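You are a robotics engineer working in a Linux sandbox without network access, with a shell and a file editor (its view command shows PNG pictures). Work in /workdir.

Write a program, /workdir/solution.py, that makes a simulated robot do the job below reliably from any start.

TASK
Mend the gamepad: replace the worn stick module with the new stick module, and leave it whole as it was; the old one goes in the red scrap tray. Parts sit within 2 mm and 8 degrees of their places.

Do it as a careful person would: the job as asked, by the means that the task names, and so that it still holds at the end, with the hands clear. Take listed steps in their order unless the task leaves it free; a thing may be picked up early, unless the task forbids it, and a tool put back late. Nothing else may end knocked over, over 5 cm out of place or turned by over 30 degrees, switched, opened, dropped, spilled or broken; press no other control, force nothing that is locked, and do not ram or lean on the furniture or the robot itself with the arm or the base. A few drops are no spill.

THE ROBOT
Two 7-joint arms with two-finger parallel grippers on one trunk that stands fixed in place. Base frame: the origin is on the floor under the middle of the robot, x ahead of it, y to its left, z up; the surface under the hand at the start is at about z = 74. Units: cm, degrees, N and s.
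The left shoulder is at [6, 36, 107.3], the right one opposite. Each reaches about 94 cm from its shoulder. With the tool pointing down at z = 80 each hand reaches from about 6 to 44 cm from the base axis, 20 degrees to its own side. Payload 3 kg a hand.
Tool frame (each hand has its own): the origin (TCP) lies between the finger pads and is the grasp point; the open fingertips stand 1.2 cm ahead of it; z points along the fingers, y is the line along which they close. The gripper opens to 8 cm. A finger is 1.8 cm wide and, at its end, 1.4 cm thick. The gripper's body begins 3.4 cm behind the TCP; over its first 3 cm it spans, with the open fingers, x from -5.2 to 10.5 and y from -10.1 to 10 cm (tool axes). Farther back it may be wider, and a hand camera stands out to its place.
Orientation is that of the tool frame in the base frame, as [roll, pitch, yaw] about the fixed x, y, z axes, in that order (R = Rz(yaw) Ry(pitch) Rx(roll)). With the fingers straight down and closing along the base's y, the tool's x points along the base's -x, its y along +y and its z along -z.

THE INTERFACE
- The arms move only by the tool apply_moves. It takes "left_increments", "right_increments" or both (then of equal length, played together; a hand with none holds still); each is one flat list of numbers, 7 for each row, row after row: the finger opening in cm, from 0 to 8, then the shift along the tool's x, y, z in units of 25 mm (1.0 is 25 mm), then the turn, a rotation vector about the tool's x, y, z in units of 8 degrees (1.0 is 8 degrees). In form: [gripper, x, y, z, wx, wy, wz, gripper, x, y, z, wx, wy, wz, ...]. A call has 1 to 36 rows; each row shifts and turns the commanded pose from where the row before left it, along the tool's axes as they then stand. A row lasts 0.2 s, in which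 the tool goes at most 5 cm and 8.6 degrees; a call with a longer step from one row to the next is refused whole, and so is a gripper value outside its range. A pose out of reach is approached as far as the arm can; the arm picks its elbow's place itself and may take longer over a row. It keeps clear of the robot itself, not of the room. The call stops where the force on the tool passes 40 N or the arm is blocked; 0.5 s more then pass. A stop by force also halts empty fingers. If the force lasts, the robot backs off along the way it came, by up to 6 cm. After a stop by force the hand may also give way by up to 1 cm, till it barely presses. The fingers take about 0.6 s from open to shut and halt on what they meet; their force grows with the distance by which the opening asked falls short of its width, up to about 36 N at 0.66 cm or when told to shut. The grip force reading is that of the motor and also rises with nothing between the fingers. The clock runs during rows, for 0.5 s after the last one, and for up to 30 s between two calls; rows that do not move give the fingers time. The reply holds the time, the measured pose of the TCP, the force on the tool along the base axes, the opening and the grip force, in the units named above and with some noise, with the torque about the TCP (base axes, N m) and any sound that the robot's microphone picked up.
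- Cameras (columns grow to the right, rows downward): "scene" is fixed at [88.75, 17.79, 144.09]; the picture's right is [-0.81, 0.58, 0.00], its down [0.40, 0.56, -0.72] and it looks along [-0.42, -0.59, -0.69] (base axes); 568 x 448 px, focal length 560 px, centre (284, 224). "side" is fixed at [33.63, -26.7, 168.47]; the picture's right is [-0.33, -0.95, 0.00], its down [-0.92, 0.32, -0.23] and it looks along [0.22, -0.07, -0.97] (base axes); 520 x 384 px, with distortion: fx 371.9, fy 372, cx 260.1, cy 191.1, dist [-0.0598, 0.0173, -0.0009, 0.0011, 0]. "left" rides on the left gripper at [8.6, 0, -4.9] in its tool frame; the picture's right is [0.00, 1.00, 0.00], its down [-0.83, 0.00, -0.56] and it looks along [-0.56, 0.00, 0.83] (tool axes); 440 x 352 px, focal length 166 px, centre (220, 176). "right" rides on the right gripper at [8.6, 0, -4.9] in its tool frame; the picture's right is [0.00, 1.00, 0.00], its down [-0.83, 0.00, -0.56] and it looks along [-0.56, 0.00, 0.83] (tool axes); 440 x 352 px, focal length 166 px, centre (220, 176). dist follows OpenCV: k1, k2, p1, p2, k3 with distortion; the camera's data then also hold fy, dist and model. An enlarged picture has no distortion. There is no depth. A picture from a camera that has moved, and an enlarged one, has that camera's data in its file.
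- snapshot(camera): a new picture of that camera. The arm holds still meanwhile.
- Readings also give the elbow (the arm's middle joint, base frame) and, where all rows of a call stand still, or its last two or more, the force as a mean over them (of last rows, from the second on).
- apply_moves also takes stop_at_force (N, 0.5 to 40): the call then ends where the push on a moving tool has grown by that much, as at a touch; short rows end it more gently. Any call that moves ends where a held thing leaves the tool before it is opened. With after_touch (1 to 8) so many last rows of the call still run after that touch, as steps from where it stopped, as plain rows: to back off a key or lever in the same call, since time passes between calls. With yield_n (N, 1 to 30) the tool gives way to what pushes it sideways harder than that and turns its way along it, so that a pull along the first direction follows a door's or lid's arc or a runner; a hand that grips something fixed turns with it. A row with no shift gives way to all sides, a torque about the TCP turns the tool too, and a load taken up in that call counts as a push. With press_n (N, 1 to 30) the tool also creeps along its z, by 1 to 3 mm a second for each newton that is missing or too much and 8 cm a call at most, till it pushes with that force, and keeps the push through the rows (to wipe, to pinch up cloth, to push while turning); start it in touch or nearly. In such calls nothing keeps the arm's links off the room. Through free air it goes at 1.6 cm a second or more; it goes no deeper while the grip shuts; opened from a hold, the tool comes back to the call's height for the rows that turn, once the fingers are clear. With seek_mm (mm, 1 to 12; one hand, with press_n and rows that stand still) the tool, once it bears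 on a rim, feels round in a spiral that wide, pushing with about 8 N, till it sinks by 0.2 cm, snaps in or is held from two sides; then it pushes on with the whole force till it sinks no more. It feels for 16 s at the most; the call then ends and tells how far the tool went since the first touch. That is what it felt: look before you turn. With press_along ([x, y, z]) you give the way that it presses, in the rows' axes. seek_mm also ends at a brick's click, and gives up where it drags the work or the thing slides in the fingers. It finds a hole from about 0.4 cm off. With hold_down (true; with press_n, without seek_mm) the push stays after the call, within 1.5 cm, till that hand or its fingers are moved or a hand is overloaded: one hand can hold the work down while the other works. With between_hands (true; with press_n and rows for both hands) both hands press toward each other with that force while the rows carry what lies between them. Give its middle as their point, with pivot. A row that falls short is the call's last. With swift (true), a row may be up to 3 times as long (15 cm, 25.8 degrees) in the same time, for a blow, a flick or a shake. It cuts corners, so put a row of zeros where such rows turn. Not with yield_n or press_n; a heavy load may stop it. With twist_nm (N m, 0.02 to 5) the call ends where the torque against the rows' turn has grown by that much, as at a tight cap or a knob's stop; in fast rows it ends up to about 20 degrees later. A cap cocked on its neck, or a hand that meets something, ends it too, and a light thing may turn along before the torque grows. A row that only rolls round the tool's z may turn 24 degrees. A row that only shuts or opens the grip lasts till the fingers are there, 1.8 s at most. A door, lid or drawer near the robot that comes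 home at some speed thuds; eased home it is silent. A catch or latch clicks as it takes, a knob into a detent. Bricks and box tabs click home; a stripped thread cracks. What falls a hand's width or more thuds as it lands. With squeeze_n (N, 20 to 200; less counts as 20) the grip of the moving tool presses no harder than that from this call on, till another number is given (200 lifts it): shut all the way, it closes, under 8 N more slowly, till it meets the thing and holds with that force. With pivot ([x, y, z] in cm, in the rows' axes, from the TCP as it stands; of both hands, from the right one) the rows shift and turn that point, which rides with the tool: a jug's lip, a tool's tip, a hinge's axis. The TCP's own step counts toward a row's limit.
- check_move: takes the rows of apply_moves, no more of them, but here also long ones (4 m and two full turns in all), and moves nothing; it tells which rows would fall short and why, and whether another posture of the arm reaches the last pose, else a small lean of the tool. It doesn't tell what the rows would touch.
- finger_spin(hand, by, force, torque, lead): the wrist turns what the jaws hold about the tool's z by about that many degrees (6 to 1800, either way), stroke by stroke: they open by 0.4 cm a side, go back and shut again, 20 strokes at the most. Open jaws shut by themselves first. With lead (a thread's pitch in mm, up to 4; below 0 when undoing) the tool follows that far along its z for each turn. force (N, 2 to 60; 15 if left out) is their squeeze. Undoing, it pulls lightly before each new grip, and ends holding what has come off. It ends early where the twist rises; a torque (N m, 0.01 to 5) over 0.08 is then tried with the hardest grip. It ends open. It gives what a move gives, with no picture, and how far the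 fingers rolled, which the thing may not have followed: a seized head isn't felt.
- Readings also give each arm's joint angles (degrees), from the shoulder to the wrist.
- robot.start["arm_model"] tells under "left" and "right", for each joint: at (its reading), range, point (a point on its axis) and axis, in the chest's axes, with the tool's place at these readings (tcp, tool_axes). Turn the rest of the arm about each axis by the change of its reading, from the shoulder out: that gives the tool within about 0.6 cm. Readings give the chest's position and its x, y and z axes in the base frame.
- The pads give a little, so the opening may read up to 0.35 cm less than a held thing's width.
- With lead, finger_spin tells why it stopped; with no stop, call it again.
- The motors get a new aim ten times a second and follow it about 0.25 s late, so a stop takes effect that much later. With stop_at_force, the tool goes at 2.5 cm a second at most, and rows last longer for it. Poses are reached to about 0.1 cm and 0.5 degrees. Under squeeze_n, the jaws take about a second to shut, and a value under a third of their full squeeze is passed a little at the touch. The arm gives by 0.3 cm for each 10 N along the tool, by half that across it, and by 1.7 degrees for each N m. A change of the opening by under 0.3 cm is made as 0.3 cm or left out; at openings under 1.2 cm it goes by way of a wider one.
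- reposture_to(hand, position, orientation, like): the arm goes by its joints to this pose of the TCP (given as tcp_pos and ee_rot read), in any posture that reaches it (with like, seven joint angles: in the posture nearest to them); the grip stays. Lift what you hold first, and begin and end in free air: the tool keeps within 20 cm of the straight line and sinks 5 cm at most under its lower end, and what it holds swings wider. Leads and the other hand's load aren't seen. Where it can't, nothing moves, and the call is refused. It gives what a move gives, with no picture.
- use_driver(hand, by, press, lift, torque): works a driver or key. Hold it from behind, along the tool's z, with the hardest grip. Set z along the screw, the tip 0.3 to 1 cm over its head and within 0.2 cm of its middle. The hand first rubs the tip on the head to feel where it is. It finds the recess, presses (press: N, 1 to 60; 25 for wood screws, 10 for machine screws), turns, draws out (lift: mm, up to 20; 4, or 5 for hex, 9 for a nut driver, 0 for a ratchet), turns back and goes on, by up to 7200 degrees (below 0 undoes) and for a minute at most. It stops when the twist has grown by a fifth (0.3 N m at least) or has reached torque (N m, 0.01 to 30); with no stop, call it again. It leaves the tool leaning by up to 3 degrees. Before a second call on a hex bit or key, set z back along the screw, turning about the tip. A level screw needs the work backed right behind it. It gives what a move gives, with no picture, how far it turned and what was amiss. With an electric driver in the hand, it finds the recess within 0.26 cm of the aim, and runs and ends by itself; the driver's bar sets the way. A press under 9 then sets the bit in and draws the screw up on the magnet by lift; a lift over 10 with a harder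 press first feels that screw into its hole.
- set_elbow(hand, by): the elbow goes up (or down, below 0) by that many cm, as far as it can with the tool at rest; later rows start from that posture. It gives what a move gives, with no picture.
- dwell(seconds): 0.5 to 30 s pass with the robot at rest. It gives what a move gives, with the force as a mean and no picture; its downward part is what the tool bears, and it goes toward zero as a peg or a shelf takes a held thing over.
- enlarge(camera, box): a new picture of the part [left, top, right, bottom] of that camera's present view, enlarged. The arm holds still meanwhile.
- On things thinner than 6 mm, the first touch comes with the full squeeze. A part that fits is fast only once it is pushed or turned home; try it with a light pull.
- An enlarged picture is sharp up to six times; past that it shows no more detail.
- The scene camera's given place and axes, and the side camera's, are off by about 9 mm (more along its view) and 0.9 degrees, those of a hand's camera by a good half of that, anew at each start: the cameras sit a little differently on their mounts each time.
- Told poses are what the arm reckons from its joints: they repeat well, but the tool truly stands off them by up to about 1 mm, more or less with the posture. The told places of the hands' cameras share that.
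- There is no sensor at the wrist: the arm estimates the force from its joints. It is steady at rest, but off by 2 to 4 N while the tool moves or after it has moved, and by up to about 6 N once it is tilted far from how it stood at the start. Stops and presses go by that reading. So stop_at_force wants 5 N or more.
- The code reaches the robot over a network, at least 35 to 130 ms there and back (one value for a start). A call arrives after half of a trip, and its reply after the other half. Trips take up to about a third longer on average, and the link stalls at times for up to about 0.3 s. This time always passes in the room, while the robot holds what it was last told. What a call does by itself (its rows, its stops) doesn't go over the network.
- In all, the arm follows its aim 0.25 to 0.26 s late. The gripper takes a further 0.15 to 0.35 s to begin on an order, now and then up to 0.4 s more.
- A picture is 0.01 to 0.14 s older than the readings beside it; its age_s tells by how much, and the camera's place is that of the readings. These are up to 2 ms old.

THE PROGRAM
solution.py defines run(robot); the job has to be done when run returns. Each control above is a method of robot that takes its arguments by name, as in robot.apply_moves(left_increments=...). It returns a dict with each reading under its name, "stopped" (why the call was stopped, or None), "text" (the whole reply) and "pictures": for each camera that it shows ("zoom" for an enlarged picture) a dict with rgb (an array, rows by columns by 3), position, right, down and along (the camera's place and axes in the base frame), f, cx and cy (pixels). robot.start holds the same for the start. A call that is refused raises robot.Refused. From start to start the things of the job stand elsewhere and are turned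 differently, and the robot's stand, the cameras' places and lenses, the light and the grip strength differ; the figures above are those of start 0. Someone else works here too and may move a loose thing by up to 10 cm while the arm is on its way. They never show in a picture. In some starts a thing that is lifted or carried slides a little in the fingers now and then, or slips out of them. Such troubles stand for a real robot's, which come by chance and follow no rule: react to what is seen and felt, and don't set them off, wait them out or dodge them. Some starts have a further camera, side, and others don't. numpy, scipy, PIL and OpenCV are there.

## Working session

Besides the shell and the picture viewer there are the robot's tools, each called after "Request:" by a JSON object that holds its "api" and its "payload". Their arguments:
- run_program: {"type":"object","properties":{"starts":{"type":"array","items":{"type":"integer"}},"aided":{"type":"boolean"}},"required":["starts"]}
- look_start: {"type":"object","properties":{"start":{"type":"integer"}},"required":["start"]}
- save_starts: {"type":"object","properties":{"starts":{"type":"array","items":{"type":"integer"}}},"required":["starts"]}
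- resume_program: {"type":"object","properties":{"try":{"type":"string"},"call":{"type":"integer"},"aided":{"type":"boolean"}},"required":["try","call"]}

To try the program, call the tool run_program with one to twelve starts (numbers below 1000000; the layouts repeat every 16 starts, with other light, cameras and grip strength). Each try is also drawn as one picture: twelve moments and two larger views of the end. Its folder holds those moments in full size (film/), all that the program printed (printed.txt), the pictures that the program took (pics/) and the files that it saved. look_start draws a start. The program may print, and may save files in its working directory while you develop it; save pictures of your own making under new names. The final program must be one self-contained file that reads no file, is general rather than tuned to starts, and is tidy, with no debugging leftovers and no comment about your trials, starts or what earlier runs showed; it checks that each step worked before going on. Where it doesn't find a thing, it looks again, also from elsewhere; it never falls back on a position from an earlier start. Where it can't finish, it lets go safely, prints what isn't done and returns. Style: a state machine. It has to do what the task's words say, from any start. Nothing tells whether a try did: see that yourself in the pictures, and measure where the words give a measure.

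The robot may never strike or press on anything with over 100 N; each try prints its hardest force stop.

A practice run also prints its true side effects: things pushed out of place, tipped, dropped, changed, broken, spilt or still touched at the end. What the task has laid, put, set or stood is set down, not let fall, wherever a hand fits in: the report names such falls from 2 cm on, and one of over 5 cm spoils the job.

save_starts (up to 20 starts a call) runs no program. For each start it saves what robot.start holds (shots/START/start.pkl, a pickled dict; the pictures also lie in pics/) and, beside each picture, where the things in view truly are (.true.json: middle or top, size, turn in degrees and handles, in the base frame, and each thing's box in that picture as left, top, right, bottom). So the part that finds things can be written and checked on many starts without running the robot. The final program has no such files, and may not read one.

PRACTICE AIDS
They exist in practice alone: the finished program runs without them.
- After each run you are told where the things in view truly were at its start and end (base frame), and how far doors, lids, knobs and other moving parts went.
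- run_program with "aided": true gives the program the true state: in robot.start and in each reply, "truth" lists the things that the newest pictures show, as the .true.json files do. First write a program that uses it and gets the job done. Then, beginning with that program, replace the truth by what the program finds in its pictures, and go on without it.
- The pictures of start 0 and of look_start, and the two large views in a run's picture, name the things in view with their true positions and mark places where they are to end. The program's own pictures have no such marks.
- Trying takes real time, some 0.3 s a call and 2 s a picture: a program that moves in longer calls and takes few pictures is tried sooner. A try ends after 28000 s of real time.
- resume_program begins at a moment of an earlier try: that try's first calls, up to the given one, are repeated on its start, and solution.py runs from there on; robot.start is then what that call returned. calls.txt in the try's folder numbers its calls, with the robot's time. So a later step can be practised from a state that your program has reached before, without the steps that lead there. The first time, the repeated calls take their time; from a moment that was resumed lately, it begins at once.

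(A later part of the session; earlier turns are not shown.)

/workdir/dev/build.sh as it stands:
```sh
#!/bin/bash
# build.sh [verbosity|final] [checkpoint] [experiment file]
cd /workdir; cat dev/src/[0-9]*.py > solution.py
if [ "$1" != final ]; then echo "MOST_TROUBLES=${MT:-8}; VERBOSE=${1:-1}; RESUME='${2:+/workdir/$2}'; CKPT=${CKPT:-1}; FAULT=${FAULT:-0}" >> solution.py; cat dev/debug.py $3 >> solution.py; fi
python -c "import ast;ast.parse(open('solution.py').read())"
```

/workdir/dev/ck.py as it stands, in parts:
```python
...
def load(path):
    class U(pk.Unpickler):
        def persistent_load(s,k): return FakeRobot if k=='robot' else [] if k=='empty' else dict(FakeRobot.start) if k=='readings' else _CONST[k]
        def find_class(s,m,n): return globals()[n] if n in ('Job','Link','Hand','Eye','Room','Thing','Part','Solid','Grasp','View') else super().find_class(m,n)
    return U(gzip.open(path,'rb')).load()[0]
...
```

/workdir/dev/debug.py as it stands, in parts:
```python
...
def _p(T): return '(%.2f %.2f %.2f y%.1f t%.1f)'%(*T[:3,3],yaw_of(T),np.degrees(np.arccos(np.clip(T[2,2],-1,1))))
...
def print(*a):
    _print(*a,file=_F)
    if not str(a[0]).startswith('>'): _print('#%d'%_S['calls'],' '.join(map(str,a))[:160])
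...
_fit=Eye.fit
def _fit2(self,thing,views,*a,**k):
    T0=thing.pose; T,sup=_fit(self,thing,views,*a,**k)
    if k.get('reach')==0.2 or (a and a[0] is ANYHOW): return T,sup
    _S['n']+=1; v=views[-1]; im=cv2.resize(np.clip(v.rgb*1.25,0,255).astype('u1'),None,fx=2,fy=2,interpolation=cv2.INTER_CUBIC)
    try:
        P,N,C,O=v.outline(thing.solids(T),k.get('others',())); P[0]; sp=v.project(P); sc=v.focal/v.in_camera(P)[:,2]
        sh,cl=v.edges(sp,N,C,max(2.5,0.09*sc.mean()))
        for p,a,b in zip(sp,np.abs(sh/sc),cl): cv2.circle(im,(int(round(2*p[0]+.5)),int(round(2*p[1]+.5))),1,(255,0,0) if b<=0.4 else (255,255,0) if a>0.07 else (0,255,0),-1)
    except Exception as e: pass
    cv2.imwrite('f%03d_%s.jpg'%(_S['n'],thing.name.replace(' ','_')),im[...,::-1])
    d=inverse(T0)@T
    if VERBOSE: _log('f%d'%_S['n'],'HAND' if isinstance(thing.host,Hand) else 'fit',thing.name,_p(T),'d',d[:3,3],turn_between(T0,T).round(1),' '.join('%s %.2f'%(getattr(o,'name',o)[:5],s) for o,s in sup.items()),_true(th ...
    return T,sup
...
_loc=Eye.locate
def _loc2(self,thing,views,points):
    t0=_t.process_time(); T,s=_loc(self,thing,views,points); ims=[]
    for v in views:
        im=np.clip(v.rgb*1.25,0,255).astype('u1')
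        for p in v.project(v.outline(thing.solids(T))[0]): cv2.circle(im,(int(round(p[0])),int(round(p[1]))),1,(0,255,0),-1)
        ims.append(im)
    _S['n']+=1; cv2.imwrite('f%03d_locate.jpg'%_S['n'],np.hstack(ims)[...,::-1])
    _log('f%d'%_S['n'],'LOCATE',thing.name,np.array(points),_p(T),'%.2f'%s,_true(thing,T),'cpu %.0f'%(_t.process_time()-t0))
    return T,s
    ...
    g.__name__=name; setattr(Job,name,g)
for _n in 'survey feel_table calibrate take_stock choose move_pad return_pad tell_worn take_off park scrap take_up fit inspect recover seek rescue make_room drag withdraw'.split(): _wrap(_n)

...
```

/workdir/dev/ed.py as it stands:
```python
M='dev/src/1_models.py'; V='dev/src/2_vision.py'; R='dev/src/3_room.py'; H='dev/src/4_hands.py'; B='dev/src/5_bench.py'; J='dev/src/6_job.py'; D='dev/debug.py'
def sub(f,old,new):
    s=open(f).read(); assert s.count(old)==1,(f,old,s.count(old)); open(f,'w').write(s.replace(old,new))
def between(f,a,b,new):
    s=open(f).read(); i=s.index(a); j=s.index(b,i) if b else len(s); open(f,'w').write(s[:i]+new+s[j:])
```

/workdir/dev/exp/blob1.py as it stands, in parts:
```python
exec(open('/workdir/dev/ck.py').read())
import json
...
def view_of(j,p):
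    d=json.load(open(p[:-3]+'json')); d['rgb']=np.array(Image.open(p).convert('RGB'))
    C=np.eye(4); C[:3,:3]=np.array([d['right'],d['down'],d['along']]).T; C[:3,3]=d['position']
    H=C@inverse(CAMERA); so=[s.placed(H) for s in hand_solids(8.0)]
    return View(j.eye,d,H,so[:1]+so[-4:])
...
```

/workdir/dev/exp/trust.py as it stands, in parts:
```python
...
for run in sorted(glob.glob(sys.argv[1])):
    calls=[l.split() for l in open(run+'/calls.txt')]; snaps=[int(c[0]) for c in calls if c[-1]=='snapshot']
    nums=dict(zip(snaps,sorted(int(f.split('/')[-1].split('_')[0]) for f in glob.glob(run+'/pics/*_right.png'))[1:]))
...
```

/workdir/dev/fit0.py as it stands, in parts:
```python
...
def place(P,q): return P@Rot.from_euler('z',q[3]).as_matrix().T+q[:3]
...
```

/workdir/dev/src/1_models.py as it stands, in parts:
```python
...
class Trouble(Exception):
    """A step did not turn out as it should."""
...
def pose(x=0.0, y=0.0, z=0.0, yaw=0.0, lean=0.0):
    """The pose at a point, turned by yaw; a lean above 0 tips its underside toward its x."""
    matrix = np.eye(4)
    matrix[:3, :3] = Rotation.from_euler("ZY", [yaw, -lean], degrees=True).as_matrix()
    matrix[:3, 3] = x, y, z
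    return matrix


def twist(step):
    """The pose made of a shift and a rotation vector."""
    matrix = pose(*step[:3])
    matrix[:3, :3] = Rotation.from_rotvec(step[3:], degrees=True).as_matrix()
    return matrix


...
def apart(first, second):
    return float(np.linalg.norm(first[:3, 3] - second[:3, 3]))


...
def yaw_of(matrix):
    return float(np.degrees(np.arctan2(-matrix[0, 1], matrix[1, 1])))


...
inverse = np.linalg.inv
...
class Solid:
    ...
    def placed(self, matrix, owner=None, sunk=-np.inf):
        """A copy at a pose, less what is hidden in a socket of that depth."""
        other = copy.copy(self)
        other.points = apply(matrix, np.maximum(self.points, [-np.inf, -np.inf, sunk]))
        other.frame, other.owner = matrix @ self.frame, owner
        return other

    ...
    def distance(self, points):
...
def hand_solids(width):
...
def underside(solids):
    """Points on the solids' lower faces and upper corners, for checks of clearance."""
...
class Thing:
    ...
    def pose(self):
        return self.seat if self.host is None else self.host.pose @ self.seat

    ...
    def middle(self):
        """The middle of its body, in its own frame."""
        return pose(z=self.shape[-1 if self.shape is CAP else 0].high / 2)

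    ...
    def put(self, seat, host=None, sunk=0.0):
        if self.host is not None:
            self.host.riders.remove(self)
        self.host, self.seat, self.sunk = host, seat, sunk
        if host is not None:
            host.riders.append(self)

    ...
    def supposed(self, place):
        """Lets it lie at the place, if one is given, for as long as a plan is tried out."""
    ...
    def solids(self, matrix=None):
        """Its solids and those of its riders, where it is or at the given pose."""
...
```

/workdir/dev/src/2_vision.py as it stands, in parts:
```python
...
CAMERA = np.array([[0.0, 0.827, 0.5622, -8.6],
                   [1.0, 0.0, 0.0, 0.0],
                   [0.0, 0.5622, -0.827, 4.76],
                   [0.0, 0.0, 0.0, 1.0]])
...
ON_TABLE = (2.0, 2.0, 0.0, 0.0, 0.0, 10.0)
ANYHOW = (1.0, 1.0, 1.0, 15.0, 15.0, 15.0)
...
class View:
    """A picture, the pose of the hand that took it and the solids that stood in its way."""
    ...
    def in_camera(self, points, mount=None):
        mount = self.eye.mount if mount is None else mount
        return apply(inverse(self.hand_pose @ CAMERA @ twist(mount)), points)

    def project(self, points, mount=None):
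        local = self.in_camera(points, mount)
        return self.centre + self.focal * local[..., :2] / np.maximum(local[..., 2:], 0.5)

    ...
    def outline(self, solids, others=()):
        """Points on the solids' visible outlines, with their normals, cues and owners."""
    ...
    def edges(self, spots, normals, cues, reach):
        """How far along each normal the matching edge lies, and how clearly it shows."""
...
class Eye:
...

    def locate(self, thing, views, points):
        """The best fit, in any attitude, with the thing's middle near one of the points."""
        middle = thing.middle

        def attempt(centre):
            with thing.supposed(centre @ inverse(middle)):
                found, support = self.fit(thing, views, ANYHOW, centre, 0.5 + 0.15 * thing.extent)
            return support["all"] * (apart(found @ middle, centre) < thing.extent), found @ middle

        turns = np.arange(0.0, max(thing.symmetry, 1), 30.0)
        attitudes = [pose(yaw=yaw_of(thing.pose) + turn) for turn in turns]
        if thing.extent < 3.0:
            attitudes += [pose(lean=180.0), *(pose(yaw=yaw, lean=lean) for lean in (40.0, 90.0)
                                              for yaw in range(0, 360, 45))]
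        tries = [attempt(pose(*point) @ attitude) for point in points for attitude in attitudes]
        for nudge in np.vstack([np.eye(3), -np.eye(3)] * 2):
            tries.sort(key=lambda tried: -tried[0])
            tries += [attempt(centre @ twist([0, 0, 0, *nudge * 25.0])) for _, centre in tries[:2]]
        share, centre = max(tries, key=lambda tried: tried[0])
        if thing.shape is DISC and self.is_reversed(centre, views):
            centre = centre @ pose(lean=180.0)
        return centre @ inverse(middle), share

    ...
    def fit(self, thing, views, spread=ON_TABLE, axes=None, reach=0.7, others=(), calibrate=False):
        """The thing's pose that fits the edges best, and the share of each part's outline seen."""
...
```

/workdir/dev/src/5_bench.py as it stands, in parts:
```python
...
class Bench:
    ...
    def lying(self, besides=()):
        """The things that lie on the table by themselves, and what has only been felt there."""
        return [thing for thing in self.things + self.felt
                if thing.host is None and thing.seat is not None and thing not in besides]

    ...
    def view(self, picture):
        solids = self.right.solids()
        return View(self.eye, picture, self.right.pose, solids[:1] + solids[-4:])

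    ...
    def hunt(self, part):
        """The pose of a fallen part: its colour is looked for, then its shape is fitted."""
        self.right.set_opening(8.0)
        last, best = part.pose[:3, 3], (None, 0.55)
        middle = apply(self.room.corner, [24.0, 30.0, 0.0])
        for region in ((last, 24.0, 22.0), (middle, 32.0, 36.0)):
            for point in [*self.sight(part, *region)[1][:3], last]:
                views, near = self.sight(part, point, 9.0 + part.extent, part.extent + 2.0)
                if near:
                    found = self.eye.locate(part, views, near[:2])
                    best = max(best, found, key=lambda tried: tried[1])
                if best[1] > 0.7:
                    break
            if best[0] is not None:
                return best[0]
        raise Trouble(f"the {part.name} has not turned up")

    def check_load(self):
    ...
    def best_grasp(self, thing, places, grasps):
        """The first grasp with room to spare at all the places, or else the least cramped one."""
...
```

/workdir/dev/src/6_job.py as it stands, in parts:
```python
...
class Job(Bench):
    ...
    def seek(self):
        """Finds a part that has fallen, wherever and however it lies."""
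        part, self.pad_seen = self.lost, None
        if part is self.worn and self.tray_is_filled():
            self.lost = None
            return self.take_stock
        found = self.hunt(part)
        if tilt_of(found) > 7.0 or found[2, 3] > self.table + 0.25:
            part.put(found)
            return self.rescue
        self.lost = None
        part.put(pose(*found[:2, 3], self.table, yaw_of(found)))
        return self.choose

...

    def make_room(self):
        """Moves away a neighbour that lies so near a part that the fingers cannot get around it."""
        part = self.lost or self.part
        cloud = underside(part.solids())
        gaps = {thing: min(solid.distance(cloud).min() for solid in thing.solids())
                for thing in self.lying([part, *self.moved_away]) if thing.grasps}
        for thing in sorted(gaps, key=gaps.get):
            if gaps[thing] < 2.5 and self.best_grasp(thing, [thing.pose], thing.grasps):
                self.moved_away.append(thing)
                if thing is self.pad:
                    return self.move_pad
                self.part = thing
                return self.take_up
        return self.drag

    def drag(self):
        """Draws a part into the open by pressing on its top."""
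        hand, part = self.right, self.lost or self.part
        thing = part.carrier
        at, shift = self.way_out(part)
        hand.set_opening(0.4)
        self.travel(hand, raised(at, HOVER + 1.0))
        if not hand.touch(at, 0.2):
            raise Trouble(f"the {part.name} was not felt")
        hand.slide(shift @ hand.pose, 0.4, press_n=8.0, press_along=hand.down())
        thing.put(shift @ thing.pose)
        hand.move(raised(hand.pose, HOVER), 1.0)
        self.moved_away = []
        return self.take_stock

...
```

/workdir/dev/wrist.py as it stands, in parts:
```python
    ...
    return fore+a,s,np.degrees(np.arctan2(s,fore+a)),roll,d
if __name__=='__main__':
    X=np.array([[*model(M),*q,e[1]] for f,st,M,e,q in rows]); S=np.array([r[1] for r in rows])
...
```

View /workdir/runs/111_start132/f084_locate.jpg

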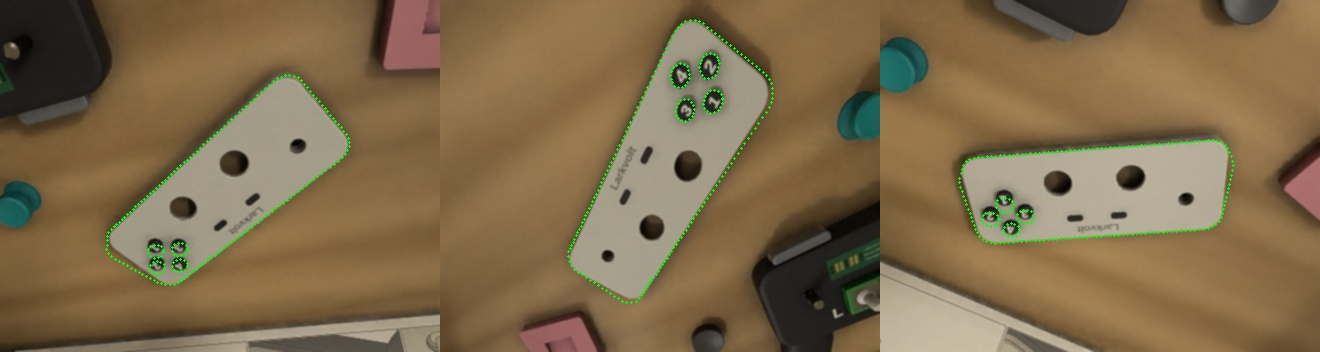

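```bash
cd /workdir; python - <<'E'
exec(open('dev/ed.py').read())
sub(B,'''        """The pose of a fallen part: its colour is looked for, then its shape is fitted."""''','''        """The pose of a fallen part, or None: its colour is looked for, then its shape fitted."""''')
sub(B,"""                    found = self.eye.locate(part, views, near[:2])
""","""                    flat = [*near[0][:2], self.table + part.middle[2, 3]]
                    found = self.eye.locate(part, views, [flat, *near[:2]])
""")
sub(B,"""                if best[1] > 0.7:
                    break
            if best[0] is not None:
                return best[0]
        raise Trouble(f"the {part.name} has not turned up")
""","""                if best[1] > 0.7:
                    break
            if best[0] is not None:
                break
        return best[0]
""")
sub(J,"""        found = self.hunt(part)
        if tilt_of""","""        found = self.hunt(part)
        if found is None:
            return self.uncover
        if tilt_of""")
between(J,"    def make_room(self):","    def drag(self):",'''    def clear_away(self, part):
        """The state that moves away a close neighbour of the part, if it has one."""
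        cloud = underside(part.solids())
        gaps = {thing: min(solid.distance(cloud).min() for solid in thing.solids())
                for thing in self.lying([part, *self.moved_away]) if thing.grasps}
        for thing in sorted(gaps, key=gaps.get):
            if gaps[thing] < 2.5 and self.best_grasp(thing, [thing.pose], thing.grasps):
                self.moved_away.append(thing)
                if thing is self.pad:
                    return self.move_pad
                self.part = thing
                return self.take_up
        return None

    def uncover(self):
        """A part that does not show anywhere may be hidden by what lies at its last place."""
        state = self.clear_away(self.lost)
        if state is None:
            raise Trouble(f"the {self.lost.name} has not turned up")
        return state

    def make_room(self):
        """Frees a part that lies so near to others that the fingers cannot get around it."""
        return self.clear_away(self.lost or self.part) or self.drag

''')
sub(D,"rescue make_room","rescue uncover make_room")
E
sed -n '/def clear_away/,/def way_out/p' dev/src/6_job.py | tail -32; awk 'length>100{print FILENAME": "FNR}' dev/src/*.py; MT=8 dev/build.sh 1 runs/111_start132/ck_551.pkl
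```

```text
                    return self.move_pad
                self.part = thing
                return self.take_up
        return None

    def uncover(self):
        """A part that does not show anywhere may be hidden by what lies at its last place."""
        state = self.clear_away(self.lost)
        if state is None:
            raise Trouble(f"the {self.lost.name} has not turned up")
        return state

    def make_room(self):
        """Frees a part that lies so near to others that the fingers cannot get around it."""
        return self.clear_away(self.lost or self.part) or self.drag

    def drag(self):
        """Draws a part into the open by pressing on its top."""
        hand, part = self.right, self.lost or self.part
        thing = part.carrier
        at, shift = self.way_out(part)
        hand.set_opening(0.4)
        self.travel(hand, raised(at, HOVER + 1.0))
        if not hand.touch(at, 0.2):
            raise Trouble(f"the {part.name} was not felt")
        hand.slide(shift @ hand.pose, 0.4, press_n=8.0, press_along=hand.down())
        thing.put(shift @ thing.pose)
        hand.move(raised(hand.pose, HOVER), 1.0)
        self.moved_away = []
        return self.take_stock

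    def way_out(self, part):
```

Request:
{"api": "resume_program", "payload": {"try": "111_start132", "call": 551, "aided": true}}

```text
start 132: the program ran to its end; ended at 1619 s after 517 calls; force stops 0; side effects: none; picture: runs/112_start132/film.png
truly, at the start (base frame, cm): gamepad shell middle [49.1, -36.5, 75.9], turned -90.0 degrees; stick module middle [55.1, -14.4, 76.0], turned -103.0 degrees; faceplate middle [51.1, -36.5, 76.8], turned -90.0 degrees; thumb cap middle [50.2, -34.6, 78.1], turned -90.0 degrees; thumb cap middle [50.2, -38.4, 78.1], turned -90.0 degrees; direction disc middle [51.7, -31.7, 77.7], turned -90.0 degrees; red scrap tray top [45.0, -9.5, 74.4], turned 90.0 degrees; blue plug middle [47.4, 2.6, 74.6], turned -90.0 degrees; red scrap tray middle [45.0, -9.5, 75.0], turned -90.0 degrees; blue plug middle [47.4, 7.4, 74.6], turned -90.0 degrees; pink parts holder middle [55.1, -14.4, 74.5], turned -103.0 degrees; blue lead middle [36.2, 5.0, 74.3]; orange plug middle [47.4, 13.6, 74.5], turned -90.0 degrees; orange plug middle [47.4, 18.4, 74.5], turned -90.0 degrees; orange lead middle [36.2, 16.0, 74.3]; green plug middle [47.7, 24.6, 74.6], turned -90.0 degrees
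truly, at the end (base frame, cm): gamepad shell middle [49.1, -36.3, 75.9], turned -90.0 degrees; stick module middle [50.2, -34.4, 76.8], turned -90.0 degrees; stick module middle [50.1, -38.2, 76.8], turned -90.0 degrees; faceplate middle [61.5, -26.0, 74.6], turned -60.0 degrees; thumb cap middle [41.3, -36.0, 74.9], turned -90.0 degrees; thumb cap middle [59.2, -36.8, 74.9], turned -135.0 degrees; direction disc middle [50.2, -24.3, 74.4], turned -90.0 degrees; worn stick module middle [45.0, -9.4, 75.8], turned -120.0 degrees; red scrap tray top [45.0, -9.5, 74.4], turned 90.0 degrees; gamepad leaflet middle [82.1, -28.2, 87.3], turned -97.0 degrees; pink parts holder middle [55.1, -14.4, 74.5], turned -103.0 degrees; red scrap tray middle [45.0, -9.5, 75.0], turned -90.0 degrees; green lead middle [36.2, 27.0, 74.3]; orange lead middle [36.2, 16.0, 74.3]; green plug middle [47.7, 29.4, 74.6], turned -90.0 degrees; green plug middle [47.7, 24.6, 74.6], turned -90.0 degrees
#608 drag: the faceplate was not felt
#665 drag: the faceplate was not felt
#725 drag: the faceplate was not felt
#783 drag: the faceplate was not felt
#839 drag: the faceplate was not felt
#895 drag: the faceplate was not felt
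#952 drag: the faceplate was not felt
#1010 drag: the faceplate was not felt
#1067 drag: the faceplate was not felt
#1068 not done: the right cap is not on the pad
#1068 not done: the left cap is not on the pad
#1068 not done: the direction disc is not on the pad
#1068 not done: the faceplate is not on the pad
end; elbow gap 20; cpu 101
```

```bash
cd /workdir; cat > dev/exp/loc1.py <<'E'
exec(open('/workdir/dev/ck.py').read())
import json
from PIL import Image
def view_of(j,p):
    d=json.load(open(p[:-3]+'json')); d['rgb']=np.array(Image.open(p).convert('RGB'))
    C=np.eye(4); C[:3,:3]=np.array([d['right'],d['down'],d['along']]).T; C[:3,3]=d['position']
    H=C@inverse(CAMERA); so=[s.placed(H) for s in hand_solids(8.0)]
    return View(j.eye,d,H,so[:1]+so[-4:])
def zooms(run,a,b):
    z=[int(l.split()[0]) for l in open(run+'/calls.txt') if l.split()[-1]=='enlarge']
    pics=sorted(glob.glob(run+'/pics/*_zoom.png'),key=lambda f:int(f.split('/')[-1].split('_')[0]))
    return [p for n,p in zip(z,pics) if a<n<=b]
if __name__=='__main__':
  run='runs/111_start132'; j=load(run+'/ck_551.pkl'); ps=zooms(run,551,605); print(len(ps))
  vs=[view_of(j,p) for p in ps[3:6]]; t=j.plate
  t.put(pose(61.45,-26.0,j.table,-60))
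  for sp in (ON_TABLE,ANYHOW):
    T,s=_fit(j.eye,t,vs,sp,None,0.5); print(_p(T),s['all'],[round(_fit(j.eye,t,[v],sp,None,0.3)[1]['all'],2) for v in vs])
  ims=[]
  for v in vs:
    im=cv2.resize(np.clip(v.rgb*1.25,0,255).astype('u1'),None,fx=1.4,fy=1.4,interpolation=cv2.INTER_CUBIC)
    P,N,C,O=v.outline(t.solids()); sp=v.project(P); sc=v.focal/v.in_camera(P)[:,2]
    sh,cl=v.edges(sp,N,C,2.5)
    for p,a,b in zip(sp,np.abs(sh/sc),cl): cv2.circle(im,(int(round(1.4*p[0]+.2)),int(round(1.4*p[1]+.2))),1,(255,0,0) if b<=0.4 else (255,255,0) if a>0.07 else (0,255,0),-1)
    ims.append(im)
  cv2.imwrite('dev/view.jpg',np.hstack(ims)[...,::-1])
E
python dev/exp/loc1.py
```

```text
9
(61.57 -25.96 74.03 y-60.3 t0.0) 0.7637540453074434 [np.float64(0.72), np.float64(1.0), np.float64(0.71)]
(61.57 -25.95 73.99 y-60.3 t0.3) 0.7799352750809061 [np.float64(0.73), np.float64(1.0), np.float64(0.64)]
```

View /workdir/dev/view.jpg

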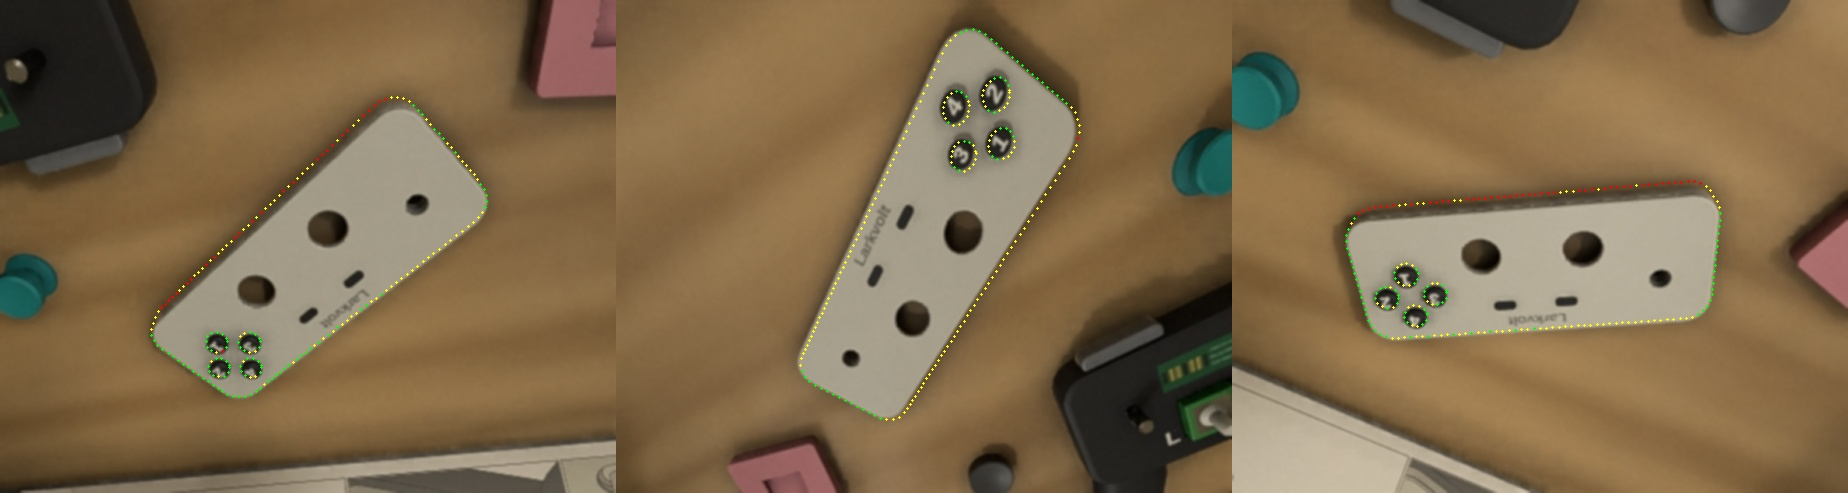

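```bash
cd /workdir; python - <<'E'
exec(open('dev/ed.py').read())
between(V,"    def locate(self, thing, views, points):","        share, centre = max(tries",'''    def locate(self, thing, views, points, table):
        """The best fit, in any attitude, with the thing's middle near one of the points."""
        middle, wide = thing.middle, 0.5 + 0.15 * thing.extent

        def attempt(centre, spread=ANYHOW, reach=wide):
            with thing.supposed(centre @ inverse(middle)):
                found, support = self.fit(thing, views, spread, centre, reach)
            return support["all"] * (apart(found @ middle, centre) < thing.extent), found @ middle

        turns = np.arange(0.0, max(thing.symmetry, 1), 30.0)
        attitudes = [pose(yaw=yaw_of(thing.pose) + turn) for turn in turns]
        tries = [attempt(pose(*points[0][:2], table) @ attitude @ middle, ON_TABLE)
                 for attitude in attitudes]
        if thing.extent < 3.0:
            attitudes += [pose(lean=180.0), *(pose(yaw=yaw, lean=lean) for lean in (40.0, 90.0)
                                              for yaw in range(0, 360, 45))]
        tries += [attempt(pose(*point) @ attitude) for point in points for attitude in attitudes]
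        for size, reach in ((25.0, wide), (25.0, wide), (10.0, 0.4)):
            for nudge in np.vstack([np.eye(3), -np.eye(3)]) * size:
                tries.sort(key=lambda tried: -tried[0])
                tries += [attempt(centre @ twist([0, 0, 0, *nudge]), reach=reach)
                          for _, centre in tries[:2]]
''')
sub(B,"""                    flat = [*near[0][:2], self.table + part.middle[2, 3]]
                    found = self.eye.locate(part, views, [flat, *near[:2]])
""","""                    found = self.eye.locate(part, views, near[:2], self.table)
""")
sub(D,"def _loc2(self,thing,views,points):","def _loc2(self,thing,views,points,table):")
sub(D,"_loc(self,thing,views,points);","_loc(self,thing,views,points,table);")
sub(D,"(a and a[0] is ANYHOW)","(a and (a[0] is ANYHOW or a[0] is ON_TABLE))")
E
cat > dev/exp/loc2.py <<'E'
__name__='x'; exec(open('/workdir/dev/exp/loc1.py').read())
import time
run='runs/111_start132'; j=load(run+'/ck_551.pkl'); ps=zooms(run,551,605)
for k in (3,6):
  vs=[view_of(j,p) for p in ps[k:k+3]]
  for table in (j.table,j.table+30):
    t0=time.time(); T,s=_loc(j.eye,j.plate,vs,[np.array([61.04,-25.74,75.96]),np.array([69.75,-29.77,77.32])],table); print(_p(T),'%.2f'%s,'%.1fs'%(time.time()-t0))
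E
python dev/exp/loc2.py
```

```text
(61.57 -25.95 73.99 y-60.3 t0.3) 0.79 6.3s
(61.57 -25.95 73.99 y-60.3 t0.4) 0.79 5.4s
(61.56 -25.95 73.98 y-60.4 t1.0) 0.76 6.4s
(61.56 -25.95 73.98 y-60.4 t1.0) 0.76 5.4s
```

```bash
cd /workdir && ls runs | tail -20 && wc -l dev/src/*.py && cat dev/build.sh
```

```text
108_start119
108_start120
108_start121
108_start122
108_start123
109_start108
110_start123
111_start124
111_start125
111_start126
111_start127
111_start128
111_start129
111_start130
111_start131
111_start132
111_start133
111_start134
111_start135
112_start132
  316 dev/src/1_models.py
  304 dev/src/2_vision.py
   86 dev/src/3_room.py
  177 dev/src/4_hands.py
  335 dev/src/5_bench.py
  579 dev/src/6_job.py
 1797 total
#!/bin/bash
# build.sh [verbosity|final] [checkpoint] [experiment file]
cd /workdir; cat dev/src/[0-9]*.py > solution.py
if [ "$1" != final ]; then echo "MOST_TROUBLES=${MT:-8}; VERBOSE=${1:-1}; RESUME='${2:+/workdir/$2}'; CKPT=${CKPT:-1}; FAULT=${FAULT:-0}" >> solution.py; cat dev/debug.py $3 >> solution.py; fi
python -c "import ast;ast.parse(open('solution.py').read())"
```

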